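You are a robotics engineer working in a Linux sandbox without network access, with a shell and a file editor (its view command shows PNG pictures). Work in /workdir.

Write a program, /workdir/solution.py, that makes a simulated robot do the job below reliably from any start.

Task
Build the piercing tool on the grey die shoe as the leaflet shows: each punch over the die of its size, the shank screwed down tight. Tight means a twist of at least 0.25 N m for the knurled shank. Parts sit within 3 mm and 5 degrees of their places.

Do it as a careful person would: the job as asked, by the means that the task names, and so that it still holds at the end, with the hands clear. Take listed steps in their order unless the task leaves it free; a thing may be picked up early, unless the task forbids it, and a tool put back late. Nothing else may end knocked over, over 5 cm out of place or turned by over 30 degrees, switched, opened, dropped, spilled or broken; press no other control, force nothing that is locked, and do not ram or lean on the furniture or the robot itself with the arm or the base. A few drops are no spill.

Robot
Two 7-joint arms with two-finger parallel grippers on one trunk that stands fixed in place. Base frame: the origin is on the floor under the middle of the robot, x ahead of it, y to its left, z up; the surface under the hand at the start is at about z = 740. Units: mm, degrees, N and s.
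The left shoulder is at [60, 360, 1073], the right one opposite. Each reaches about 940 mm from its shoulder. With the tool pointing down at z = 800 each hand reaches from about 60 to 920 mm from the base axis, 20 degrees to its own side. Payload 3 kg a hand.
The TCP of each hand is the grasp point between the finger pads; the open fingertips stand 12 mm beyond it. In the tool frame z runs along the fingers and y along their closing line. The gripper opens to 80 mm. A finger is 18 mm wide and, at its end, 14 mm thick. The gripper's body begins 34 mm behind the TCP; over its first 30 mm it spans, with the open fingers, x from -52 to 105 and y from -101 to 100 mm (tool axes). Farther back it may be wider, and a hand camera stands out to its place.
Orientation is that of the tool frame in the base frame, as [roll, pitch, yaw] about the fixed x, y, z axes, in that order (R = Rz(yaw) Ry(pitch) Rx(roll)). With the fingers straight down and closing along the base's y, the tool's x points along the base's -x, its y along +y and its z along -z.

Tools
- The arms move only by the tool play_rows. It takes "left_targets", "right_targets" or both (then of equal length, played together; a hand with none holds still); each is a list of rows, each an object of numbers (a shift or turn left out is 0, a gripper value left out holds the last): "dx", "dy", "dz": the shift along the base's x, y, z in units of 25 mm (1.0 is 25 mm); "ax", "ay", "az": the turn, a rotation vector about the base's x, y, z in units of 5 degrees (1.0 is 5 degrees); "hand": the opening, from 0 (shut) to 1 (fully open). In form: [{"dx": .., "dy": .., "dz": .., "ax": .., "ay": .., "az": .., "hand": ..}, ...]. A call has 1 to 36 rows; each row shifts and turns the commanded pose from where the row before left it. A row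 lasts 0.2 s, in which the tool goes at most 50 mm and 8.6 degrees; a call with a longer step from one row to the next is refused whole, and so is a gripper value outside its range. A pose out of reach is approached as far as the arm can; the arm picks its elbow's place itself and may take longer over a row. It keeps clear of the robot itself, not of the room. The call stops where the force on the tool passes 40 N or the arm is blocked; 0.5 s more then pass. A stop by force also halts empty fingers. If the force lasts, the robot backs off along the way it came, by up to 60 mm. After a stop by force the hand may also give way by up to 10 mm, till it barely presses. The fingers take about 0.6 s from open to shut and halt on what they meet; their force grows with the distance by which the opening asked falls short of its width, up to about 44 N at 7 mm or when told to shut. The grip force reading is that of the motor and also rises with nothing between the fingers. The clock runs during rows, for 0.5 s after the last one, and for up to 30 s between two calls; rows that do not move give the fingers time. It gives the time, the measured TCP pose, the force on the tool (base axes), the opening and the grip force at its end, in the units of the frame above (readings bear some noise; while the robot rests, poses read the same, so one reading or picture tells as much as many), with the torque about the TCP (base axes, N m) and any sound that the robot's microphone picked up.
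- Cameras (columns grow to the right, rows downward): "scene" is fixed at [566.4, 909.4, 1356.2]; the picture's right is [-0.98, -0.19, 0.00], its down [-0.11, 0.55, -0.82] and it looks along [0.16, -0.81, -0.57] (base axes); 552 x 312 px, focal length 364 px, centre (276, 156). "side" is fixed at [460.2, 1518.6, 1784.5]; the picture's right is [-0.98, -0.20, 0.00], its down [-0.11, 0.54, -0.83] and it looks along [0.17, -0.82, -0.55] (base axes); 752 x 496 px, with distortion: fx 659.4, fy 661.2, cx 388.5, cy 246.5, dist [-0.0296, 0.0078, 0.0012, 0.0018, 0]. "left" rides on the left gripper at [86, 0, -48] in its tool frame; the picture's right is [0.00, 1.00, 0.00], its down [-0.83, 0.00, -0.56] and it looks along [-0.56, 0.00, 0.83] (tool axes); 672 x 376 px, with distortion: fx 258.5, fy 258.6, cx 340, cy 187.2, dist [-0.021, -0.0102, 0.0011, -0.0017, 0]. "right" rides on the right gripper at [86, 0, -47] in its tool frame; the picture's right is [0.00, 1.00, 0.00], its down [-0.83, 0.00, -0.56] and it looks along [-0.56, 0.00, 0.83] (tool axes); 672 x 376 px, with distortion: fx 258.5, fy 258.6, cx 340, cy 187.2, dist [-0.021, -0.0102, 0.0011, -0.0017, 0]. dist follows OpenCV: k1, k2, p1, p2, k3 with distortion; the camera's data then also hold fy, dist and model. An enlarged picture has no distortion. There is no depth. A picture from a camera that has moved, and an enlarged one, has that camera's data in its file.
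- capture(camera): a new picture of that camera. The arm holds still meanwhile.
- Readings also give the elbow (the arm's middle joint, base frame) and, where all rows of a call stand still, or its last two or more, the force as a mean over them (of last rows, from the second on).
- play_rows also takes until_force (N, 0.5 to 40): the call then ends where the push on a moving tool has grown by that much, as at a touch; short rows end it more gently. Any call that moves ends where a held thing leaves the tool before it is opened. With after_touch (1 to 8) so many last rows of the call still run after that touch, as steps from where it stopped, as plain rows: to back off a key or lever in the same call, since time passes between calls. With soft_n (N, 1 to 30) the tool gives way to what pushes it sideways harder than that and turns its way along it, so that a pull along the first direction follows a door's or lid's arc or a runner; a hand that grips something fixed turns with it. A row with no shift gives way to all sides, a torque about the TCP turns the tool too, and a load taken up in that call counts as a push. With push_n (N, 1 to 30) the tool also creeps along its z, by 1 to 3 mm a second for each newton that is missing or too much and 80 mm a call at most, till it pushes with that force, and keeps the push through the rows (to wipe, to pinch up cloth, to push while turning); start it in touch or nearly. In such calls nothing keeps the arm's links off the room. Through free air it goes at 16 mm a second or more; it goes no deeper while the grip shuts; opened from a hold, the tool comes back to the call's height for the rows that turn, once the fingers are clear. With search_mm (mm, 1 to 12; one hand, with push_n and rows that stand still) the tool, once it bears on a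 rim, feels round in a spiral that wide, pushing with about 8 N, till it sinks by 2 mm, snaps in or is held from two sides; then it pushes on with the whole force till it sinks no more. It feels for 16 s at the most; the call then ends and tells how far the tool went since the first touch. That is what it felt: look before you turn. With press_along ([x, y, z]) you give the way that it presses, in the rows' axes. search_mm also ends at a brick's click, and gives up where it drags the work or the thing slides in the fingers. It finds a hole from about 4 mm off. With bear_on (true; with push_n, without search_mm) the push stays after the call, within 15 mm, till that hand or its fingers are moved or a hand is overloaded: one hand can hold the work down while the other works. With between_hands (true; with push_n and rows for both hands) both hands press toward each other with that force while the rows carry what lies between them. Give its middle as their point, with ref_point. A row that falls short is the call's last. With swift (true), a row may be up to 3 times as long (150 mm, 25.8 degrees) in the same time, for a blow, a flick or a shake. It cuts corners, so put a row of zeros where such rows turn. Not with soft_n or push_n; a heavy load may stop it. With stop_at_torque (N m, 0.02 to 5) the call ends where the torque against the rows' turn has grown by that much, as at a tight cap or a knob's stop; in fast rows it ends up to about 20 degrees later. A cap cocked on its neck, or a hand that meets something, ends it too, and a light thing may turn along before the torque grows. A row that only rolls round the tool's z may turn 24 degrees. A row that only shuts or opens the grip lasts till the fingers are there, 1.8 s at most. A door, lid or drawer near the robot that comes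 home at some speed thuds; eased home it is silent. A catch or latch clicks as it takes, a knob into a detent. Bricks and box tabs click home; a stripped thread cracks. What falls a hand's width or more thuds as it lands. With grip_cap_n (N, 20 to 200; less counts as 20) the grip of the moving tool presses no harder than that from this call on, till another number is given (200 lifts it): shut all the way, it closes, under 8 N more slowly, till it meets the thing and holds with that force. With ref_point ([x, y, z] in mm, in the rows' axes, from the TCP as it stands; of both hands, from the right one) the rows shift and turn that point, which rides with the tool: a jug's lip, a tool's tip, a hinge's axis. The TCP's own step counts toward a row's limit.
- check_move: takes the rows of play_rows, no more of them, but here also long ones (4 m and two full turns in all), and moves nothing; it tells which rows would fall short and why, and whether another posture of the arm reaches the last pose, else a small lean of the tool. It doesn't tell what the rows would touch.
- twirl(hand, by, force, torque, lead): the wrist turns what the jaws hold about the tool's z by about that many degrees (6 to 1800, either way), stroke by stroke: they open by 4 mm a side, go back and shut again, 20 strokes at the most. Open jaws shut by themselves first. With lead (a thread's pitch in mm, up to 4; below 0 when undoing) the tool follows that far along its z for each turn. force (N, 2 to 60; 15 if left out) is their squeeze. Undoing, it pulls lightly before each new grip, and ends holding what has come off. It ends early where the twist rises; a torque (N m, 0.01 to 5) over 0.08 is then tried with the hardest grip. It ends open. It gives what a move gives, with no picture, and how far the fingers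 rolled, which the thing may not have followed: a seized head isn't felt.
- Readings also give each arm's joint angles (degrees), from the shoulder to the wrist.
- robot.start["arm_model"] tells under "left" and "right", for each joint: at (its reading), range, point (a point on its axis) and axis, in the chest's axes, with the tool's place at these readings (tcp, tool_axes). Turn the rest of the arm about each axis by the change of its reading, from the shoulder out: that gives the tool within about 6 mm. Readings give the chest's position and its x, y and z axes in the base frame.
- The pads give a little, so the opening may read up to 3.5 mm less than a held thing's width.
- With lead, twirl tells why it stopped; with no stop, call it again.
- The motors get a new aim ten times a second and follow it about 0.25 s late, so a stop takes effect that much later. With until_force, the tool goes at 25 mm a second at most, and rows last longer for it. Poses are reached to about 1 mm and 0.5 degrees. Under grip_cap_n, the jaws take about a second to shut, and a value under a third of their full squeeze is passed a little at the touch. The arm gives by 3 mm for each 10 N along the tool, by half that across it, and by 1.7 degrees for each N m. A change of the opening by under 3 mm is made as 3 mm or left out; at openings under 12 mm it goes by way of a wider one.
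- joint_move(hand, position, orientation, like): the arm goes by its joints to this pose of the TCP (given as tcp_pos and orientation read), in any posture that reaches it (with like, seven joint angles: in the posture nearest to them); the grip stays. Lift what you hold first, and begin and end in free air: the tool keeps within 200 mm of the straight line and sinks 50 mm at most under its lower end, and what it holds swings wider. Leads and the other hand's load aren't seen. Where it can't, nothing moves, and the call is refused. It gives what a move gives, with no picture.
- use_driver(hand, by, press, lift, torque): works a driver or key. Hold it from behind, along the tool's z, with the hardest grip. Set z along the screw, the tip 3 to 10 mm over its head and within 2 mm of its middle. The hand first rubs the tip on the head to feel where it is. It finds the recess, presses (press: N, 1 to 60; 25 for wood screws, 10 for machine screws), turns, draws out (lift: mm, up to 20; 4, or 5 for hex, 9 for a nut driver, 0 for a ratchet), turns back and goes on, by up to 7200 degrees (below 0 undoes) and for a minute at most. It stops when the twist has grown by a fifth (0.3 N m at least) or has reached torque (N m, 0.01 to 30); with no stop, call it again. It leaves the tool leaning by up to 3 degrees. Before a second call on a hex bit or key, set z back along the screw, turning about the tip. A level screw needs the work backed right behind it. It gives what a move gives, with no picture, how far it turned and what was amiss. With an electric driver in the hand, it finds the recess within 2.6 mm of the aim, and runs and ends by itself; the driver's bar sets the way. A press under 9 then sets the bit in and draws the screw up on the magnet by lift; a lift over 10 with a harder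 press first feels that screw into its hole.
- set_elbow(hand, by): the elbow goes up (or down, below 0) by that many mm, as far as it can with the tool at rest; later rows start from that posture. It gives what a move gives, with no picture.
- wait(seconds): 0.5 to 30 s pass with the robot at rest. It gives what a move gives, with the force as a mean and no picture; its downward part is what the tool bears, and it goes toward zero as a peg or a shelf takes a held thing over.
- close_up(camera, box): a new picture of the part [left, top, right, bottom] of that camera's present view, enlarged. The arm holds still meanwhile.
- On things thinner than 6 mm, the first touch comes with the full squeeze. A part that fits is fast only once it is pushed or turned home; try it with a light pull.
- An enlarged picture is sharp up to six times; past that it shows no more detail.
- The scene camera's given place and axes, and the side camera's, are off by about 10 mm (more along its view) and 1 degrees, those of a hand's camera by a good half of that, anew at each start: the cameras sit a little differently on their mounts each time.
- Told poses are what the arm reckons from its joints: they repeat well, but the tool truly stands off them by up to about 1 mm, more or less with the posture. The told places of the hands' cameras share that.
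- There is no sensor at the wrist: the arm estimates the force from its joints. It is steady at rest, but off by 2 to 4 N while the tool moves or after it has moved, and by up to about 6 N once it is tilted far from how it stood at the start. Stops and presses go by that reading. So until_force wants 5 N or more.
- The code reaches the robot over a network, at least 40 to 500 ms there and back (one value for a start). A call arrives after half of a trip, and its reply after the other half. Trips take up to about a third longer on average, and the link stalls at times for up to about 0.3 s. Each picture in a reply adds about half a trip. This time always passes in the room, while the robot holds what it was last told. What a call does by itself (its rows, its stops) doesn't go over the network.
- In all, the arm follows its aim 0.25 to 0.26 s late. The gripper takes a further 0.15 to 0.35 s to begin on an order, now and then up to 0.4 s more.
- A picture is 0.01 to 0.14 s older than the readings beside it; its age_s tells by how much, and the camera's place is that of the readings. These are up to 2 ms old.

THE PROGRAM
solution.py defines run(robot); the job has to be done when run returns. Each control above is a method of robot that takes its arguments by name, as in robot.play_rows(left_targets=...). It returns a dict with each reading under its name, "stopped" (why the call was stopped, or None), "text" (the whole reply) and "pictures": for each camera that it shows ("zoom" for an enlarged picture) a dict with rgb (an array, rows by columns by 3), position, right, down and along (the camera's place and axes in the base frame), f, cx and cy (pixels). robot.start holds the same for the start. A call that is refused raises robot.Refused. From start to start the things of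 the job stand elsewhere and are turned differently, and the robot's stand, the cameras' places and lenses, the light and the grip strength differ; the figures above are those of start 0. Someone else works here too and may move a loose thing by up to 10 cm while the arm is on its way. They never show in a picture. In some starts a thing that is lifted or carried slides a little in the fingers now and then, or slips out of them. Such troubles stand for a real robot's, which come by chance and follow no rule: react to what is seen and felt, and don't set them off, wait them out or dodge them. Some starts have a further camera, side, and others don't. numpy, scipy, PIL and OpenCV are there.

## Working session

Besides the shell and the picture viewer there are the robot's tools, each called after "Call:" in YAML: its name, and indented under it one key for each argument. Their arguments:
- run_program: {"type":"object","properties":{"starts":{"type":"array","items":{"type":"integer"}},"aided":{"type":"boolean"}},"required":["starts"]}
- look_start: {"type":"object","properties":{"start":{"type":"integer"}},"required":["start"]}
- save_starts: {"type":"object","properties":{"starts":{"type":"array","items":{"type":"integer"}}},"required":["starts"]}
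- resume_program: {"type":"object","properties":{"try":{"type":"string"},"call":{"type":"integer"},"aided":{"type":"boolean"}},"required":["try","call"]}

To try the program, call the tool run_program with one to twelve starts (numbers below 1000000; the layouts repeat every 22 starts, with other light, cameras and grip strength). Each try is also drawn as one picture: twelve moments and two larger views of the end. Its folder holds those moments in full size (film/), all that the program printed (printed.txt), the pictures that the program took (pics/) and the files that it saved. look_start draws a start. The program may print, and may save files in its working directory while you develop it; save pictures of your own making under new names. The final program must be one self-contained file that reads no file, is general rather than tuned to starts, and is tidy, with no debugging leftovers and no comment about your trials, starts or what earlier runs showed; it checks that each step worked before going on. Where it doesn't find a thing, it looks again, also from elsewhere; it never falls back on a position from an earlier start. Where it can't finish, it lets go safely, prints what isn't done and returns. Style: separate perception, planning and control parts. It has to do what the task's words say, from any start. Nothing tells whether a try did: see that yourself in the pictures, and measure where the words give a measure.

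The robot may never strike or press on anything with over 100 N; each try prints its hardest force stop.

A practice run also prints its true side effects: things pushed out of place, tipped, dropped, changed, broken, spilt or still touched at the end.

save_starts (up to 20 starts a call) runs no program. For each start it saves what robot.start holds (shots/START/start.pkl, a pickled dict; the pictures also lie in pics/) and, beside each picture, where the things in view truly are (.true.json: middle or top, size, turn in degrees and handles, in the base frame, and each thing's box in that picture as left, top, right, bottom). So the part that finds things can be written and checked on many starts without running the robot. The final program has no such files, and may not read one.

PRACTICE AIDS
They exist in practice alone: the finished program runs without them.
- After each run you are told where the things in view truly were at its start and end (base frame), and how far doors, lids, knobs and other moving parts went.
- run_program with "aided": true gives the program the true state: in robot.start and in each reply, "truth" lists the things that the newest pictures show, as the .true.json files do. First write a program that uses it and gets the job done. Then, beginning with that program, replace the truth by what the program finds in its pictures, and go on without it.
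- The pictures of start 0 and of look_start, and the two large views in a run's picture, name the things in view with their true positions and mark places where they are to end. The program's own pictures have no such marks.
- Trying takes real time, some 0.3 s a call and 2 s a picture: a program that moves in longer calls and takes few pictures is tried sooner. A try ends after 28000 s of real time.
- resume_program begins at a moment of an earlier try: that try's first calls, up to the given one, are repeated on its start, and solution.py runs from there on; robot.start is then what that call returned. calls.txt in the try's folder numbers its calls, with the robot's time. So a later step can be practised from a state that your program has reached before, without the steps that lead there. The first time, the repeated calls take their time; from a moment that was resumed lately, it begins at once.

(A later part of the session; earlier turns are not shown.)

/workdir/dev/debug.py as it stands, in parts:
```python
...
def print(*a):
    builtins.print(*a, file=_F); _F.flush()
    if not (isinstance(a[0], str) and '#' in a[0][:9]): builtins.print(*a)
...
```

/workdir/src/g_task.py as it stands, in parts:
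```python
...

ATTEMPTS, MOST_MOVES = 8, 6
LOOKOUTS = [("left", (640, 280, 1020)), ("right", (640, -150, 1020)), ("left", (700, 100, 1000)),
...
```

```bash
cd /workdir; rm -rf src_v6; cp -r src src_v6; grep -E "PLAN|RECOVER" runs/060_start3/log.txt | cut -c1-150; python3 - <<'E'
import glob,re
for d in sorted(glob.glob('/workdir/runs/0[2-5]*')):
    try: L=open(d+'/log.txt').read().split('\n')
    except: continue
    for i,l in enumerate(L):
        if l.startswith('Trying') and ('left the tool' in l or 'slipped' in l or 'dropped' in l) and ('pillar' in l[:45] or 'punch' in l[:45]):
            r=next((x for x in L[i:] if 'RECOVER' in x),'')
            print(d[14:],'drop' if 'dropped' in l else 'SLIP',r[r.find('RECOVER')+8:][:100])
E
python3 - <<'E'
import glob,re,collections
C=collections.Counter();N=0
for r in ('035','045','047','053','054'):
  for d in sorted(glob.glob(f'/workdir/runs/{r}*')):
    N+=1
    for l in open(d+'/log.txt'):
        if l.startswith('Trying') and ('left the tool' in l or 'slipped' in l): C[l[24:l.find(':')]]+=1
print(N,C)
E
```

```text
 912.3 #470 RECOVER shank 0.00 [ 689.3  -160.31  788.39] b-166 l0 err[0.3  0.69 0.39] tilt0
 912.3 #470 PLAN shank left cost 16 twist -180 tilt 8 at [ 689.2  -160.34  806.39] w25 lean 0 
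 984.8 #498 RECOVER shank 0.00 [738.57 -37.62 761.17] b-97 l116 err[-0.43  0.38  0.17] tilt116
 984.8 #498 PLAN shank right cost 111 twist -57 tilt 0 at [739.05 -33.61 763.15] w47.6 lean 116 STOPOVER [ 717.59 -402.06  772.65] lean 116
1020.9 #513 PLAN shank right cost 97 twist -165 tilt 44 at [ 699.22 -396.16  763.15] w47.6 lean 116 STOPOVER [ 716.75 -401.79  752.75] lean 61
1064.9 #535 PLAN shank right cost 28 twist -165 tilt 0 at [ 691.83 -393.79  776.17] w25 lean 41 
024_start1 SLIP 
029_start15 SLIP 
033_start0 SLIP guide pillar 0.00 [775.15 -16.47 747.58] b-165 l90 err[ 0.15  0.53 -0.42] tilt90
033_start2 SLIP guide pillar 0.00 [953.09 224.2  770.43] b-161 l55 err[163.09  44.2  -21.57] tilt0
033_start3 SLIP guide pillar 0.00 [ 731.81 -135.18  748.  ] b177 l90 err[-0.19 -0.18  0.  ] tilt90
033_start4 SLIP guide pillar 0.00 [814.8  -54.59 810.82] b-35 l21 err[-5.2   5.41 20.82] tilt0
033_start5 SLIP large punch 0.00 [806.62  89.57 780.45] b-90 l90 err[ 56.62 242.57  33.45] tilt87
033_start6 SLIP guide pillar 0.00 [936.19 122.72 753.46] b86 l90 err[146.19 -57.28 -38.54] tilt0
034_start0 drop guide pillar 0.00 [ 735.7  -108.38  747.5 ] b80 l90 err[-0.3  -0.38 -0.5 ] tilt90
034_start0 SLIP guide pillar 0.00 [ 785.94 -235.68  747.5 ] b84 l90 err[-0.06  0.32 -0.5 ] tilt90
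034_start0 drop small punch 0.00 [ 755.55 -161.56  744.95] b-132 l88 err[-0.45 -0.56 -0.05] tilt87
034_start1 drop guide pillar 0.00 [819.97 -60.17 789.95] b174 l0 err[-0.03 -0.17 -0.05] tilt0
034_start3 drop guide pillar 0.00 [557.28 385.75 754.01] b90 l90 err[-305.72  450.75   -8.99] tilt112
034_start4 drop guide pillar 0.00 [527.1  245.   786.28] b96 l0 err[-292.9   355.     -3.72] tilt0
034_start4 SLIP guide pillar 0.00 [782.21 -48.38 748.28] b69 l90 err[1.21 0.62 0.28] tilt90
034_start5 drop guide pillar 0.00 [717.83 -78.58 747.79] b160 l90 err[-0.17  0.42 -0.21] tilt90
034_start5 drop large punch 0.00 [ 813.95 -213.04  800.91] b153 l2 err[4.95 0.96 3.91] tilt0
034_start6 drop large punch 0.00 [ 738.88 -136.8   747.27] b-34 l88 err[-0.12  0.2   0.27] tilt87
035_start49 SLIP guide pillar 0.00 [551.16  46.78 747.83] b70 l90
053_start66 SLIP small punch 0.00 [ 740.07 -209.77  745.51] b45 l88
054_start14 SLIP guide pillar None
054_start16 SLIP guide pillar 0.00 [ 820.63 -111.05  789.76] b-132 l0 err[ 0.63 -1.05 -0.24] tilt0
56 Counter({'die spring': 14, 'shank': 6, 'small die button': 5, 'top plate': 4, 'guide pillar': 3, 'large die button': 3, 'stripper plate': 2, 'small punch': 1})
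```

```bash
cd /workdir; sed -i 's/^ATTEMPTS, MOST_MOVES = 8, 6/ATTEMPTS, MOST_MOVES = 10, 6/' src/g_task.py; dev/drop.sh 77 4 "0,1,5,6,5,6,7,10,10,10,8"
```

```text
imports ok
```

Call:
run_program:
  starts: [0,2,4,6,8,10,11,13,15,17]
  aided: true

```text
start 0: the program ran to its end; ended at 1117 s after 595 calls; force stops 0; side effects: none; picture: runs/061_start0/film.png
truly, at the start (base frame, mm): stripper plate middle [631.0, 409.0, 747.0], turned -70.0 degrees; top plate middle [730.0, 269.0, 748.0], turned -89.0 degrees; guide pillar middle [820.0, -60.0, 790.0], turned -90.0 degrees; small die button middle [712.0, 110.0, 748.0], turned -68.0 degrees; blue die spring middle [838.0, 308.0, 756.0], turned -67.0 degrees; small punch middle [820.0, -160.0, 777.0], turned -90.0 degrees; guide pillar middle [820.0, -110.0, 790.0], turned -90.0 degrees; large die button middle [723.0, -19.0, 748.0], turned -93.0 degrees; blue die spring middle [853.0, 361.0, 756.0], turned -76.0 degrees; large punch middle [820.0, -210.0, 777.0], turned -90.0 degrees; knurled shank middle [700.0, -180.0, 772.0], turned -90.0 degrees
truly, at the end (base frame, mm): stripper plate middle [790.0, 130.0, 773.0], turned -91.0 degrees; top plate middle [790.0, 130.0, 820.0], turned -92.0 degrees; guide pillar middle [791.0, 180.0, 792.0], turned -76.0 degrees; small die button middle [790.0, 145.0, 758.0], turned 51.0 degrees; blue die spring middle [789.0, 80.0, 796.0], turned -134.0 degrees; small punch middle [791.0, 145.0, 804.0], turned -64.0 degrees; guide pillar middle [789.0, 80.0, 792.0], turned -79.0 degrees; large die button middle [790.0, 115.0, 758.0], turned -83.0 degrees; blue die spring middle [791.0, 180.0, 796.0], turned -89.0 degrees;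 large punch middle [789.0, 115.0, 804.0], turned -81.0 degrees; knurled shank middle [790.0, 130.0, 847.0], turned 158.0 degrees
PRACTICE DROP fit the small die button
Trying again to fit the small die button: dropped.
Trying again to fit the die spring: the left arm was stopped: stopped in row 4 (left hand): the held thing left the tool; the commanded pose is now the measured one.
PRACTICE DROP fit the die spring
Trying again to fit the die spring: dropped.
PRACTICE DROP fit the shank
Trying again to fit the shank: dropped.
Trying again to fit the shank: the shank is not where it was.
Trying again to fit the shank: the left arm was stopped: stopped in row 12 (left hand): the held thing left the tool; the commanded pose is now the measured one.
Trying again to fit the shank: the shank is not where it was.
The shank is tightened with 0.68 N m.
The piercing tool is built and its shank is tight.

start 2: the program ran to its end; ended at 581 s after 405 calls; force stops 0; side effects: pt die0 on the floor; picture: runs/061_start2/film.png
truly, at the start (base frame, mm): stripper plate middle [674.0, 290.0, 747.0], turned -78.0 degrees; top plate middle [778.0, 420.0, 748.0], turned -90.0 degrees; guide pillar middle [820.0, -60.0, 790.0], turned -90.0 degrees; small die button middle [702.0, -32.0, 748.0], turned -100.0 degrees; blue die spring middle [746.0, 230.0, 756.0], turned -112.0 degrees; small punch middle [820.0, -160.0, 777.0], turned -90.0 degrees; guide pillar middle [820.0, -110.0, 790.0], turned -90.0 degrees; large die button middle [639.0, -109.0, 748.0], turned -100.0 degrees; blue die spring middle [855.0, 374.0, 756.0], turned -75.0 degrees; large punch middle [820.0, -210.0, 777.0], turned -90.0 degrees; knurled shank middle [700.0, -180.0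, 772.0], turned -90.0 degrees
truly, at the end (base frame, mm): stripper plate middle [674.0, 290.0, 747.0], turned -78.0 degrees; top plate middle [778.0, 420.0, 748.0], turned -90.0 degrees; guide pillar middle [820.0, -60.0, 790.0], turned -90.0 degrees; small die button middle [-342.0, 699.0, 9.0], turned 6.0 degrees; blue die spring middle [746.0, 230.0, 756.0], turned -112.0 degrees; small punch middle [820.0, -160.0, 777.0], turned -90.0 degrees; guide pillar middle [820.0, -110.0, 790.0], turned -90.0 degrees; large die button middle [790.0, 115.0, 758.0], turned -80.0 degrees; blue die spring middle [855.0, 374.0, 756.0], turned -75.0 degrees; large punch middle [820.0, -210.0, 777.0], turned -90.0 degrees; knurled shank middle [700.0, -180.0, 772.0], turned -90.0 degrees
PRACTICE DROP fit the small die button
Trying again to fit the small die button: dropped.
Trying again to fit the small die button: the left arm was stopped: stopped in row 16 (left hand): the held thing left the tool; the commanded pose is now the measured one.
Trying again to fit the small die button: the small die button is nowhere to be seen.
Trying again to fit the small die button: the small die button is nowhere to be seen.
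Trying again to fit the small die button: the small die button is nowhere to be seen.
Trying again to fit the small die button: the small die button is nowhere to be seen.
Trying again to fit the small die button: the small die button is nowhere to be seen.
Trying again to fit the small die button: the small die button is nowhere to be seen.
Trying again to fit the small die button: the small die button is nowhere to be seen.
Stopped: the small die button is nowhere to be seen. Not done: fit the small die button, fit the guide pillar, fit the guide pillar, fit the stripper plate, fit the die spring, fit the die spring, fit the top plate, fit the large punch, fit the small punch, fit the shank, tighten the shank.

start 4: the program ran to its end; ended at 476 s after 210 calls; force stops 0; side effects: none; picture: runs/061_start4/film.png
truly, at the start (base frame, mm): stripper plate middle [671.0, 412.0, 747.0], turned -111.0 degrees; top plate middle [766.0, 322.0, 748.0], turned -89.0 degrees; guide pillar middle [820.0, -60.0, 790.0], turned -90.0 degrees; small die button middle [631.0, 78.0, 748.0], turned -90.0 degrees; blue die spring middle [848.0, 302.0, 756.0], turned -108.0 degrees; small punch middle [820.0, -160.0, 777.0], turned -90.0 degrees; guide pillar middle [820.0, -110.0, 790.0], turned -90.0 degrees; large die button middle [724.0, 26.0, 748.0], turned -95.0 degrees; blue die spring middle [857.0, 429.0, 756.0], turned -112.0 degrees; large punch middle [820.0, -210.0, 777.0], turned -90.0 degrees; knurled shank middle [700.0, -180.0, 772.0], turned -90.0 degrees
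truly, at the end (base frame, mm): stripper plate middle [671.0, 412.0, 747.0], turned -111.0 degrees; top plate middle [766.0, 322.0, 748.0], turned -89.0 degrees; guide pillar middle [820.0, -60.0, 790.0], turned -90.0 degrees; small die button middle [743.0, 82.0, 748.0], turned -112.0 degrees; blue die spring middle [848.0, 302.0, 756.0], turned -108.0 degrees; small punch middle [820.0, -160.0, 777.0], turned -90.0 degrees; guide pillar middle [820.0, -110.0, 790.0], turned -90.0 degrees; large die button middle [790.0, 115.0, 758.0], turned -108.0 degrees; blue die spring middle [857.0, 429.0, 756.0], turned -112.0 degrees; large punch middle [820.0, -210.0, 777.0], turned -90.0 degrees; knurled shank middle [700.0, -180.0, 772.0], turned -90.0 degrees
PRACTICE DROP fit the small die button
Trying again to fit the small die button: dropped.
Trying again to fit the small die button: the left arm was stopped: stopped in row 7 (left hand): the held thing left the tool; the commanded pose is now the measured one.
Trying again to fit the small die button: no hand can take the small die button.
Trying again to fit the small die button: no hand can take the small die button.
Trying again to fit the small die button: no hand can take the small die button.
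Trying again to fit the small die button: no hand can take the small die button.
Trying again to fit the small die button: no hand can take the small die button.
Trying again to fit the small die button: no hand can take the small die button.
Trying again to fit the small die button: no hand can take the small die button.
Stopped: no hand can take the small die button. Not done: fit the small die button, fit the guide pillar, fit the guide pillar, fit the stripper plate, fit the die spring, fit the die spring, fit the top plate, fit the large punch, fit the small punch, fit the shank, tighten the shank.

start 6: the program ran to its end; ended at 900 s after 530 calls; force stops 0; side effects: none; picture: runs/061_start6/film.png
truly, at the start (base frame, mm): stripper plate middle [670.0, 391.0, 747.0], turned -71.0 degrees; top plate middle [771.0, 313.0, 748.0], turned -90.0 degrees; guide pillar middle [820.0, -60.0, 790.0], turned -90.0 degrees; small die button middle [663.0, -88.0, 748.0], turned -124.0 degrees; blue die spring middle [845.0, 270.0, 756.0], turned -54.0 degrees; small punch middle [820.0, -160.0, 777.0], turned -90.0 degrees; guide pillar middle [820.0, -110.0, 790.0], turned -90.0 degrees; large die button middle [770.0, -109.0, 748.0], turned -116.0 degrees; blue die spring middle [840.0, 454.0, 756.0], turned -72.0 degrees; large punch middle [820.0, -210.0, 777.0], turned -90.0 degrees; knurled shank middle [700.0, -180.0, 772.0], turned -90.0 degrees
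truly, at the end (base frame, mm): stripper plate middle [790.0, 130.0, 773.0], turned -91.0 degrees; top plate middle [790.0, 130.0, 820.0], turned -92.0 degrees; guide pillar middle [791.0, 180.0, 792.0], turned -75.0 degrees; small die button middle [790.0, 145.0, 758.0], turned -108.0 degrees; blue die spring middle [791.0, 180.0, 796.0], turned -47.0 degrees; small punch middle [791.0, 145.0, 804.0], turned -67.0 degrees; guide pillar middle [789.0, 80.0, 792.0], turned -79.0 degrees; blue die spring middle [789.0, 80.0, 796.0], turned -35.0 degrees; large punch middle [789.0, 115.0, 804.0], turned -74.0 degrees; knurled shank middle [790.0, 130.0, 847.0], turned -32.0 degrees
Trying again to fit the stripper plate: the stripper plate is not where it was.
PRACTICE DROP fit the die spring
Trying again to fit the die spring: dropped.
Trying again to fit the die spring: the left arm was stopped: stopped in row 5 (left hand): the held thing left the tool; the commanded pose is now the measured one.
Trying again to fit the die spring: the left arm was stopped: stopped in row 5 (left hand): the held thing left the tool; the commanded pose is now the measured one.
PRACTICE DROP fit the die spring
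Trying again to fit the die spring: dropped.
PRACTICE DROP fit the top plate
Trying again to fit the top plate: dropped.
The shank is tightened with 0.56 N m.
The piercing tool is built and its shank is tight.

start 8: the program ran to its end; ended at 1053 s after 612 calls; force stops 0; side effects: none; picture: runs/061_start8/film.png
truly, at the start (base frame, mm): stripper plate middle [614.0, 370.0, 747.0], turned -79.0 degrees; top plate middle [724.0, 372.0, 748.0], turned -109.0 degrees; guide pillar middle [820.0, -60.0, 790.0], turned -90.0 degrees; small die button middle [692.0, -57.0, 748.0], turned -83.0 degrees; blue die spring middle [866.0, 316.0, 756.0], turned -71.0 degrees; small punch middle [820.0, -160.0, 777.0], turned -90.0 degrees; guide pillar middle [820.0, -110.0, 790.0], turned -90.0 degrees; large die button middle [601.0, 58.0, 748.0], turned -80.0 degrees; blue die spring middle [825.0, 429.0, 756.0], turned -84.0 degrees; large punch middle [820.0, -210.0, 777.0], turned -90.0 degrees; knurled shank middle [700.0, -180.0, 772.0], turned -90.0 degrees
truly, at the end (base frame, mm): stripper plate middle [790.0, 129.0, 773.0], turned -91.0 degrees; top plate middle [790.0, 130.0, 820.0], turned -92.0 degrees; guide pillar middle [791.0, 180.0, 792.0], turned -71.0 degrees; blue die spring middle [791.0, 180.0, 796.0], turned -96.0 degrees; small punch middle [791.0, 145.0, 804.0], turned -58.0 degrees; guide pillar middle [789.0, 80.0, 792.0], turned -78.0 degrees; blue die spring middle [789.0, 80.0, 796.0], turned -124.0 degrees; large punch middle [789.0, 114.0, 804.0], turned -82.0 degrees; knurled shank middle [790.0, 130.0, 847.0], turned -37.0 degrees
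PRACTICE DROP fit the die spring
Trying again to fit the die spring: dropped.
Trying again to fit the die spring: the left arm fell short by 2 mm and 17 degrees.
Trying again to fit the die spring: the left arm was stopped: stopped in row 14 (left hand): the held thing left the tool; the commanded pose is now the measured one.
PRACTICE DROP fit the large punch
Trying again to fit the large punch: dropped.
The shank is tightened with 0.53 N m.
The piercing tool is built and its shank is tight.

start 10: the program ran to its end; ended at 1055 s after 543 calls; force stops 0; side effects: none; picture: runs/061_start10/film.png
truly, at the start (base frame, mm): stripper plate middle [655.0, 422.0, 747.0], turned -83.0 degrees; top plate middle [631.0, 231.0, 748.0], turned -105.0 degrees; guide pillar middle [820.0, -60.0, 790.0], turned -90.0 degrees; small die button middle [747.0, -44.0, 748.0], turned -75.0 degrees; blue die spring middle [748.0, 264.0, 756.0], turned -72.0 degrees; small punch middle [820.0, -160.0, 777.0], turned -90.0 degrees; guide pillar middle [820.0, -110.0, 790.0], turned -90.0 degrees; large die button middle [639.0, -126.0, 748.0], turned -110.0 degrees; blue die spring middle [775.0, 433.0, 756.0], turned -108.0 degrees; large punch middle [820.0, -210.0, 777.0], turned -90.0 degrees; knurled shank middle [700.0, -180.0, 772.0], turned -90.0 degrees
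truly, at the end (base frame, mm): stripper plate middle [790.0, 129.0, 773.0], turned -91.0 degrees; top plate middle [790.0, 130.0, 820.0], turned -92.0 degrees; guide pillar middle [791.0, 180.0, 792.0], turned -66.0 degrees; small die button middle [790.0, 145.0, 758.0], turned -106.0 degrees; blue die spring middle [789.0, 80.0, 796.0], turned -86.0 degrees; small punch middle [791.0, 145.0, 804.0], turned -70.0 degrees; guide pillar middle [789.0, 79.0, 792.0], turned -76.0 degrees; large die button middle [790.0, 115.0, 758.0], turned -90.0 degrees; blue die spring middle [791.0, 180.0, 796.0], turned -84.0 degrees; large punch middle [789.0, 115.0, 804.0], turned -76.0 degrees; knurled shank middle [790.0, 130.0, 847.0], turned -21.0 degrees
PRACTICE DROP fit the die spring
Trying again to fit the die spring: dropped.
PRACTICE DROP fit the die spring
Trying again to fit the die spring: dropped.
PRACTICE DROP fit the top plate
Trying again to fit the top plate: dropped.
PRACTICE DROP fit the shank
Trying again to fit the shank: dropped.
The shank is tightened with 0.50 N m.
The piercing tool is built and its shank is tight.

start 11: the program ran to its end; ended at 887 s after 498 calls; force stops 0; side effects: none; picture: runs/061_start11/film.png
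truly, at the start (base frame, mm): stripper plate middle [632.0, 351.0, 747.0], turned -91.0 degrees; top plate middle [750.0, 369.0, 748.0], turned -110.0 degrees; guide pillar middle [820.0, -60.0, 790.0], turned -90.0 degrees; small die button middle [707.0, 56.0, 748.0], turned -70.0 degrees; blue die spring middle [853.0, 318.0, 756.0], turned -69.0 degrees; small punch middle [820.0, -160.0, 777.0], turned -90.0 degrees; guide pillar middle [820.0, -110.0, 790.0], turned -90.0 degrees; large die button middle [598.0, -2.0, 748.0], turned -104.0 degrees; blue die spring middle [862.0, 389.0, 756.0], turned -109.0 degrees; large punch middle [820.0, -210.0, 777.0], turned -90.0 degrees; knurled shank middle [700.0, -180.0, 772.0], turned -90.0 degrees
truly, at the end (base frame, mm): stripper plate middle [790.0, 130.0, 773.0], turned -91.0 degrees; top plate middle [790.0, 130.0, 820.0], turned -92.0 degrees; guide pillar middle [791.0, 180.0, 792.0], turned -72.0 degrees; small die button middle [790.0, 145.0, 758.0], turned -79.0 degrees; blue die spring middle [789.0, 80.0, 796.0], turned -118.0 degrees; small punch middle [790.0, 145.0, 804.0], turned -61.0 degrees; guide pillar middle [789.0, 80.0, 792.0], turned -78.0 degrees; large die button middle [790.0, 114.0, 758.0], turned -90.0 degrees; blue die spring middle [791.0, 180.0, 796.0], turned -1.0 degrees; large punch middle [789.0, 115.0, 804.0], turned -74.0 degrees; knurled shank middle [790.0, 130.0, 847.0], turned 76.0 degrees
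Trying again to fit the small die button: the small die button is not where it was.
Trying again to fit the die spring: the left arm fell short by 1 mm and 5 degrees.
Trying again to fit the die spring: the left arm fell short by 1 mm and 10 degrees.
PRACTICE DROP fit the shank
Trying again to fit the shank: dropped.
The shank is tightened with 0.63 N m.
The piercing tool is built and its shank is tight.

start 13: the program ran to its end; ended at 1173 s after 570 calls; force stops 0; side effects: none; picture: runs/061_start13/film.png
truly, at the start (base frame, mm): stripper plate middle [624.0, 299.0, 747.0], turned -110.0 degrees; top plate middle [785.0, 361.0, 748.0], turned -96.0 degrees; guide pillar middle [820.0, -60.0, 790.0], turned -90.0 degrees; small die button middle [648.0, -4.0, 748.0], turned -118.0 degrees; blue die spring middle [852.0, 230.0, 756.0], turned -72.0 degrees; small punch middle [820.0, -160.0, 777.0], turned -90.0 degrees; guide pillar middle [820.0, -110.0, 790.0], turned -90.0 degrees; large die button middle [738.0, 27.0, 748.0], turned -72.0 degrees; blue die spring middle [853.0, 412.0, 756.0], turned -59.0 degrees; large punch middle [820.0, -210.0, 777.0], turned -90.0 degrees; knurled shank middle [700.0, -180.0, 772.0], turned -90.0 degrees
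truly, at the end (base frame, mm): stripper plate middle [790.0, 130.0, 773.0], turned -91.0 degrees; top plate middle [790.0, 130.0, 820.0], turned -92.0 degrees; guide pillar middle [791.0, 180.0, 792.0], turned -75.0 degrees; small die button middle [790.0, 145.0, 758.0], turned -44.0 degrees; blue die spring middle [789.0, 80.0, 796.0], turned -74.0 degrees; small punch middle [790.0, 145.0, 804.0], turned -67.0 degrees; guide pillar middle [789.0, 80.0, 792.0], turned -79.0 degrees; large die button middle [790.0, 115.0, 758.0], turned -106.0 degrees; blue die spring middle [791.0, 180.0, 796.0], turned -18.0 degrees; large punch middle [789.0, 115.0, 804.0], turned 31.0 degrees; knurled shank middle [790.0, 130.0, 847.0], turned -29.0 degrees
PRACTICE DROP fit the small die button
Trying again to fit the small die button: dropped.
PRACTICE DROP fit the die spring
Trying again to fit the die spring: dropped.
Trying again to fit the die spring: the left arm fell short by 3 mm and 19 degrees.
Trying again to fit the die spring: the die spring is not where it was.
PRACTICE DROP fit the large punch
Trying again to fit the large punch: dropped.
The shank is tightened with 0.56 N m.
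The piercing tool is built and its shank is tight.

start 15: the program ran to its end; ended at 1024 s after 591 calls; force stops 0; side effects: none; picture: runs/061_start15/film.png
truly, at the start (base frame, mm): stripper plate middle [634.0, 329.0, 747.0], turned -121.0 degrees; top plate middle [779.0, 377.0, 748.0], turned -68.0 degrees; guide pillar middle [820.0, -60.0, 790.0], turned -90.0 degrees; small die button middle [695.0, 64.0, 748.0], turned -107.0 degrees; blue die spring middle [789.0, 266.0, 756.0], turned -119.0 degrees; small punch middle [820.0, -160.0, 777.0], turned -90.0 degrees; guide pillar middle [820.0, -110.0, 790.0], turned -90.0 degrees; large die button middle [611.0, 32.0, 748.0], turned -65.0 degrees; blue die spring middle [862.0, 372.0, 756.0], turned -103.0 degrees; large punch middle [820.0, -210.0, 777.0], turned -90.0 degrees; knurled shank middle [700.0, -180.0, 772.0], turned -90.0 degrees
truly, at the end (base frame, mm): stripper plate middle [790.0, 130.0, 773.0], turned -91.0 degrees; top plate middle [790.0, 130.0, 820.0], turned -92.0 degrees; guide pillar middle [791.0, 180.0, 792.0], turned -72.0 degrees; blue die spring middle [789.0, 80.0, 796.0], turned -149.0 degrees; small punch middle [790.0, 145.0, 804.0], turned -60.0 degrees; guide pillar middle [789.0, 80.0, 792.0], turned -76.0 degrees; blue die spring middle [791.0, 180.0, 796.0], turned -115.0 degrees; large punch middle [790.0, 115.0, 804.0], turned -77.0 degrees; knurled shank middle [790.0, 130.0, 847.0], turned -2.0 degrees; leaflet middle [1001.0, 259.0, 873.0], turned -89.0 degrees
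Trying again to fit the stripper plate: the left arm was stopped: stopped in row 5 (left hand): the held thing left the tool; the commanded pose is now the measured one.
PRACTICE DROP fit the die spring
Trying again to fit the die spring: dropped.
Trying again to fit the die spring: the die spring is not where it was.
PRACTICE DROP fit the top plate
Trying again to fit the top plate: dropped.
Trying again to fit the top plate: the left arm was stopped: stopped in row 9 (left hand): the held thing left the tool; the commanded pose is now the measured one.
PRACTICE DROP fit the large punch
Trying again to fit the large punch: dropped.
PRACTICE DROP fit the shank
Trying again to fit the shank: dropped.
The shank is tightened with 0.55 N m.
The piercing tool is built and its shank is tight.

start 17: the program ran to its end; ended at 1097 s after 543 calls; force stops 0; side effects: none; picture: runs/061_start17/film.png
truly, at the start (base frame, mm): stripper plate middle [644.0, 282.0, 747.0], turned -86.0 degrees; top plate middle [725.0, 292.0, 748.0], turned -91.0 degrees; guide pillar middle [820.0, -60.0, 790.0], turned -90.0 degrees; small die button middle [703.0, 36.0, 748.0], turned -62.0 degrees; blue die spring middle [789.0, 327.0, 756.0], turned -71.0 degrees; small punch middle [820.0, -160.0, 777.0], turned -90.0 degrees; guide pillar middle [820.0, -110.0, 790.0], turned -90.0 degrees; large die button middle [749.0, 25.0, 748.0], turned -56.0 degrees; blue die spring middle [815.0, 450.0, 756.0], turned -117.0 degrees; large punch middle [820.0, -210.0, 777.0], turned -90.0 degrees; knurled shank middle [700.0, -180.0, 772.0], turned -90.0 degrees
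truly, at the end (base frame, mm): stripper plate middle [790.0, 130.0, 773.0], turned -91.0 degrees; top plate middle [790.0, 130.0, 820.0], turned -92.0 degrees; guide pillar middle [791.0, 180.0, 792.0], turned -76.0 degrees; blue die spring middle [791.0, 180.0, 796.0], turned -68.0 degrees; small punch middle [791.0, 145.0, 804.0], turned -66.0 degrees; guide pillar middle [789.0, 80.0, 792.0], turned -77.0 degrees; large die button middle [790.0, 115.0, 758.0], turned 34.0 degrees; blue die spring middle [789.0, 80.0, 796.0], turned -144.0 degrees; large punch middle [789.0, 115.0, 804.0], turned 76.0 degrees; knurled shank middle [790.0, 130.0, 847.0], turned -27.0 degrees
PRACTICE DROP fit the small die button
Trying again to fit the small die button: dropped.
PRACTICE DROP fit the die spring
Trying again to fit the die spring: dropped.
PRACTICE DROP fit the top plate
Trying again to fit the top plate: dropped.
PRACTICE DROP fit the large punch
Trying again to fit the large punch: dropped.
Trying again to fit the large punch: the right arm was stopped: stopped in row 11 (right hand): the held thing left the tool; the commanded pose is now the measured one.
The shank is tightened with 0.57 N m.
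The piercing tool is built and its shank is tight.
```

```bash
cd /workdir; f(){ grep -v -E "lead |follow |hole " runs/061_start$1/log.txt | grep -B$3 -A$4 -m$5 "$2" | cut -c1-215; echo; }; f 2 "Trying.*left the tool" 12 3 1; f 8 "fell short" 7 3 1; f 13 "fell short" 7 8 1; f 11 "fell short" 3 0 2
```

```text
 268.6 #153   travel r [720.7   2.8 838.8] h178 t19.8 r0.1 F[ 0.  -1.  -2.2] w80.0 [  20   47   12   88  -35   32 -123]
 268.6 #154 RECOVER small die button 0.00 [744.79   1.2  748.6 ] b55 l90 err[-0.21  0.2  -0.4 ] tilt90
 268.6 #154 PLAN small die button left cost 108 twist -7 tilt -12 at [744.79   1.2  754.71] w16.0 lean 90 STOPOVER [657.87 488.98 748.6 ] lean 90
 281.0 #155   travel r [ 679.  -519.7  999.4] h-14 t-0.0 r0.2 F[ 0.2 -0.5 -1.8] w80.0 [  3  20 -19 103   8  58  -5]
 286.0 #156   travel l [744.5   0.5 781.7] h-35 t-12.1 r0.2 F[-0.6 -0.1 -0.4] w29.8 [23 58  6 77 -6 34 -5]
 286.0 #157   fit small die button 0.41 n78 [748.28   7.73 749.47] d[-1.07 -0.04  0.86] y-125.6 l89.9 err[-1.39  0.24  0.47] tilt90
 287.5 #158   settle l [745.    0.7 781.1] h-36 t-11.7 r-0.1 F[-0.2  0.4 -1.1] w29.8 off [ 0.29  0.32 -0.08]
 290.7 #160   settle l [744.6   0.3 754.9] h-36 t-12.0 r0.2 F[-0.7  0.3 -0.4] w29.8 off [-0.11 -0.08  0.19]
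 293.2 #161   grip l [744.7   0.3 754.8] h-36 t-12.0 r0.2 F[-0.7  0.3 -0.4] w15.8 35.0 M [-0.03 -0.02  0.2 ]
 293.2 #162   fit small die button 0.51 n62 [746.96   8.35 749.11] d[-2.42  1.48  0.51] y-124.3 l89.9 err[-2.56  1.76  0.12] tilt90
 293.2 #162   took l [744.7   0.3 754.8] h-36 t-12.0 r0.2 F[-0.7  0.3 -0.4] w15.8 grip 35.0 held [2.51 7.64 5.44]
 295.4 #164   ! ['heard: thud', 'stopped in row 16 (left hand): the held thing left the tool; the commanded pose is now the measured one']
Trying again to fit the small die button: the left arm was stopped: stopped in row 16 (left hand): the held thing left the tool; the commanded pose is now the measured one.
 299.3 #165   ! ['heard: thud, thud, thud']
 301.8 #165   travel l [ 580.3  356.9 1000.1] h0 t-0.0 r-0.1 F[ 0.6 -0.2 -0.6] w79.7 [ -5   0   5 129   0  50   0]
 305.1 #169   travel l [ 570.   357.8 1040.1] h0 t0.0 r-0.1 F[-0.3  0.   0.6] w79.7 [ -5  -4   5 129   1  56   0]

 436.5 #262   fit die spring 0.73 n166 [866.48 316.51 740.13] d[-0.67  0.26  0.42] y-0.0 l0.1 err[0.47 0.55 0.13] tilt0
 440.6 #266   settle l [865.8 315.9 794.9] h-173 t7.8 r0.3 F[1.6 1.8 0.3] w42.9 off [-0.2  -0.62  0.05]
 442.6 #267   settle l [865.7 316.7 768.4] h-173 t8.1 r-0.2 F[ 1.5 -0.6  0.9] w42.9 off [-0.3   0.18  0.68]
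 445.3 #268   grip l [865.7 316.7 768.2] h-173 t8.1 r-0.2 F[ 1.5 -0.5  0.9] w28.1 32.4 M [ 0.13 -0.13  0.12]
 445.3 #269   fit die spring 0.58 n134 [866.23 316.79 739.88] d[0.23 0.27 0.16] y-0.0 l0.4 err[ 0.27  0.88 -0.13] tilt0
 445.3 #269   took l [865.7 316.7 768.2] h-173 t8.1 r-0.2 F[ 1.5 -0.5  0.9] w28.1 grip 32.4 held [-3.5   0.22 28.19]
 446.9 #271   ! ['left hand out of reach, approached as far as the arm can: row 2 (row 2: the arm is stretched; short by 1.0 mm and 3.0 degrees)']
Trying again to fit the die spring: the left arm fell short by 2 mm and 17 degrees.
 454.1 #272   travel l [ 700.4  315.7 1000.1] h-0 t-0.3 r-0.2 F[0.6 1.  1.7] w79.9 [ 20  21 -18 103   8  58  -1]
 462.1 #277   travel l [826.9 332.5 844.6] h178 t20.2 r0.1 F[1.7 0.3 0.4] w79.9 [ -10   48   14   88  -21   25 -167]
 462.1 #278 RECOVER die spring 0.00 [850.75 332.88 753.92] b131 l90 err[-0.25 -0.12 -1.08] tilt90

 580.7 #286   fit die spring 0.65 n92 [861.16 455.76 754.67] d[ 0.13 -0.71  0.56] y93.1 l90.0 err[ 0.19 -0.2  -0.34] tilt90
 582.5 #287   settle l [863.  439.7 791.9] h4 t-12.0 r0.2 F[-0.4  0.1  0.4] w45.8 off [-0.   -0.15  0.01]
 585.0 #288   settle l [862.9 439.7 755.2] h4 t-12.0 r0.2 F[0.9 0.1 0.3] w45.8 off [-0.1  -0.15  0.19]
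 588.2 #289   grip l [862.9 439.7 755.2] h4 t-12.0 r0.2 F[0.8 0.2 0.4] w31.9 36.2 M [ 0.08  0.11 -0.05]
 588.2 #290   fit die spring 0.49 n89 [861.04 455.35 754.7 ] d[-0.94 -0.47  0.59] y-86.3 l90.0 err[0.07 0.39 0.7 ] tilt90
 588.2 #290   took l [862.9 439.7 755.2] h4 t-12.0 r0.2 F[0.8 0.2 0.4] w31.9 grip 36.2 held [-1.27 15.78  1.76]
 590.8 #292   ! ['left hand out of reach, approached as far as the arm can: row 3 (row 3: the arm is stretched; short by 1.0 mm and 5.0 degrees)']
Trying again to fit the die spring: the left arm fell short by 3 mm and 19 degrees.
 595.5 #293   travel l [ 699.7  456.  1000.2] h0 t-0.2 r-0.1 F[-0.3  1.5  1.5] w80.0 [ -3  21  -6 101   3  58 -10]
 604.9 #298   travel l [839.9 427.6 845.1] h-175 t20.2 r-0.3 F[ 1.  -0.2  0.4] w80.0 [ -22   52   21   83  -30   29 -163]
 604.9 #299 RECOVER die spring 0.00 [862.03 428.3  754.11] b104 l90 err[ 0.03  0.3  -0.89] tilt90
 604.9 #299 PLAN die spring left cost 109 twist 9 tilt -12 at [862.03 428.3  755.01] w32.0 lean 90 STOPOVER [665.02 492.57 754.11] lean 90
 615.0 #300   travel l [862.3 427.9 792.1] h14 t-12.0 r0.2 F[ 0.1 -0.5  0.5] w46.1 [ 0 64 -7 63  5 42  8]
 615.0 #301   fit die spring 0.64 n92 [858.37 443.58 754.68] d[ 0.24 -0.24  0.58] y102.0 l90.0 err[ 0.18  0.04 -0.32] tilt90
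 616.8 #302   settle l [863.2 427.8 792.2] h14 t-12.0 r0.2 F[0.4 0.1 0.2] w46.1 off [ 0.21 -0.46  0.31]
 619.5 #303   settle l [863.4 428.5 755.2] h13 t-12.0 r0.2 F[ 0.2 -0.6  1.9] w46.1 off [0.41 0.24 0.19]

 405.0 #241   fit die spring 0.65 n128 [853.76 316.78 740.65] d[ 0.65 -0.4   0.23] y0.0 l0.3 err[ 0.69 -1.22  0.65] tilt0
 405.0 #241   took l [853.1 316.9 769. ] h-173 t8.1 r0.3 F[-0.7 -2.2 -1.8] w27.8 grip 33.0 held [-3.79 -0.2  28.19]
 407.2 #243   ! ['left hand out of reach, approached as far as the arm can: row 3 (row 3: the arm is stretched; short by 1.0 mm and 5.0 degrees)']
Trying again to fit the die spring: the left arm fell short by 1 mm and 5 degrees.
--
 469.4 #275   fit die spring 0.63 n129 [863.02 388.27 740.76] d[0.55 0.6  0.34] y0.0 l0.2 err[ 0.98 -0.68  0.76] tilt0
 469.4 #275   took l [862.7 388.5 768.3] h-168 t7.7 r-0.0 F[-0.4 -0.7 -2.3] w27.8 grip 33.3 held [-4.26 -0.02 27.42]
 471.4 #277   ! ['left hand out of reach, approached as far as the arm can: row 2 (row 2: the arm is stretched; short by 0.0 mm and 3.0 degrees)']
Trying again to fit the die spring: the left arm fell short by 1 mm and 10 degrees.
```

```bash
cd /workdir; f(){ grep -v -E "lead |follow |hole |settle" runs/061_start$1/log.txt | grep -B$3 -A$4 -m$5 "$2" | cut -c1-175; echo; }; f 0 "not where" 7 4 2; f 15 "not where" 7 4 1
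```

```text
 778.5 #424   travel l [659.6 395.7 783.3] h-162 t-11.1 r0.4 F[-0.6  0.4 -2.1] w46.9 [ -32   44   30  105  -24   50 -151]
 778.5 #425   held shank 0.37 n184 [677.49 401.63 771.99] d[-0.17  0.37  0.11] y-160.5 l60.2 err[ 0.01  0.74 -0.08] tilt62
 782.1 #427   push 6 l [658.7 396.  763.9] h-162 t-9.9 r0.2 F[0.4 0.9 4.6] w46.9
 784.2 #428   push 1 l [658.1 396.  764. ] h-162 t-10.0 r0.2 F[-0.2  0.7 -1.9] w46.9
 787.6 #430 PLAN shank left cost 14 twist -165 tilt 40 at [651.82 393.83 775.97] w25 lean 41 
 792.2 #431   travel l [651.7 393.8 813.9] h-162 t40.3 r0.0 F[-0.9  0.6 -0.7] w38.9 [ -11   31    4  118 -135   12  -38]
 792.2 #432   fit shank 0.50 n278 [679.18 403.87 743.21] d[-0.27  1.09  0.29] y-145.0 l41.0 err[-0.76  0.02  0.82] tilt39
Trying again to fit the shank: the shank is not where it was.
 798.7 #433   travel l [ 581.   403.1 1000. ] h0 t-0.2 r-0.2 F[-0.2 -0.1 -0.3] w80.0 [ -3   1  -2 129   0  50  -5]
 808.9 #438   travel l [642.7 390.4 853. ] h-177 t19.9 r0.4 F[ 0.1  0.5 -0.3] w80.0 [ -21   24   14  132  -29    6 -158]
 808.9 #439 RECOVER shank 0.00 [665.27 393.69 762.45] b-145 l41 err[-0.73 -0.31  0.45] tilt39
 808.9 #439 PLAN shank left cost 16 twist -147 tilt 0 at [655.58 386.81 775.97] w25 lean 41 
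--
 901.0 #486   travel l [658.4 395.  783.1] h-162 t-11.0 r-0.2 F[-1.   0.4 -2.9] w46.9 [ -29   43   26  105  -21   48 -153]
 901.0 #487   held shank 0.37 n184 [676.   400.67 772.03] d[-0.28  0.05 -0.21] y-161.8 l59.5 err[-0.31 -0.23  0.24] tilt61
 907.9 #492   push 6 l [658.9 396.4 763.5] h-162 t-9.4 r-0.1 F[-3.1  0.9  4. ] w46.9
 909.9 #493   push 1 l [658.8 396.4 763.5] h-162 t-9.3 r-0.1 F[-0.6  1.  -0.2] w46.9
 913.3 #495 PLAN shank left cost 14 twist -165 tilt 40 at [651.82 393.83 775.97] w25 lean 41 
 917.8 #496   travel l [652.2 394.2 814.2] h-162 t40.0 r-0.1 F[ 0.  -0.3 -0.5] w38.9 [  -7   31    1  117 -136   11  -36]
 917.8 #497   fit shank 0.51 n276 [681.31 401.83 743.05] d[ 1.86 -0.95  0.13] y-169.1 l41.1 err[-0.47  0.62  0.65] tilt39
Trying again to fit the shank: the shank is not where it was.
 924.4 #498   travel l [ 581.   403.6 1000.8] h-0 t0.1 r0.1 F[-1.3  0.7  0.5] w80.0 [  3   1  -8 129   0  51  -5]
 934.3 #503   travel l [643.5 396.1 852.5] h-176 t19.7 r-0.2 F[-1.2  0.4 -0.4] w80.0 [ -16   23    9  132  -23    6 -162]
 934.3 #504 RECOVER shank 0.00 [664.79 398.48 762.45] b-169 l41 err[-0.21  0.48  0.45] tilt39
 934.3 #504 PLAN shank left cost 12 twist -173 tilt 40 at [653.12 396.27 775.97] w25 lean 41 

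 414.7 #250   travel l [674.3 258.  999.4] h-0 t0.1 r0.1 F[ 0.7  0.4 -0.4] w79.7 [ 16  17  -7 107   2  56   8]
 422.8 #255   travel l [794.6 286.4 851.6] h174 t-0.2 r-0.2 F[ 1.  -1.   2.8] w79.7 [  -8   51   19   77  -18   56 -171]
 426.5 #257   travel l [792.8 292.7 851.1] h-156 t0.1 r-0.0 F[-0.2 -0.6  0.2] w79.7 [  -6   49   15   78  -14   54 -143]
 426.5 #258 RECOVER die spring 0.00 [784.76 288.13 755.96] b-168 l0 err[-0.24  1.13 -0.04] tilt0
 426.5 #258 PLAN die spring left cost 10 twist -90 tilt 0 at [784.76 288.13 767.96] w28.5 lean 0 
 431.8 #259   travel l [785.3 287.8 793.7] h-96 t-0.1 r0.1 F[ 0.  -0.1  1.8] w42.6 [  3  53   3  80  -4  48 -88]
 431.8 #260   fit die spring 0.05 n146 [791.74 290.68 739.87] d[ 6.99  2.55 -0.09] y168.5 l0.0 err[ 95.74 -12.32  -0.13] tilt0
Trying again to fit the die spring: the die spring is not where it was.
 436.1 #261   travel l [ 675.1  287.7 1000.2] h0 t-0.1 r-0.2 F[-0.5  0.1  1.4] w79.7 [ 16  16 -11 108   4  56   4]
 444.2 #266   travel l [701.3 302.  850.1] h175 t-0.0 r-0.0 F[1.7 0.  2. ] w79.7 [  -7   34   14  106  -11   42 -173]
 444.2 #267 RECOVER die spring 0.00 [692.88 303.99 755.96] b29 l0 err[-0.12  0.99 -0.04] tilt0
 444.2 #267 PLAN die spring left cost 9 twist 0 tilt 0 at [692.88 303.99 767.96] w28.5 lean 0 
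```

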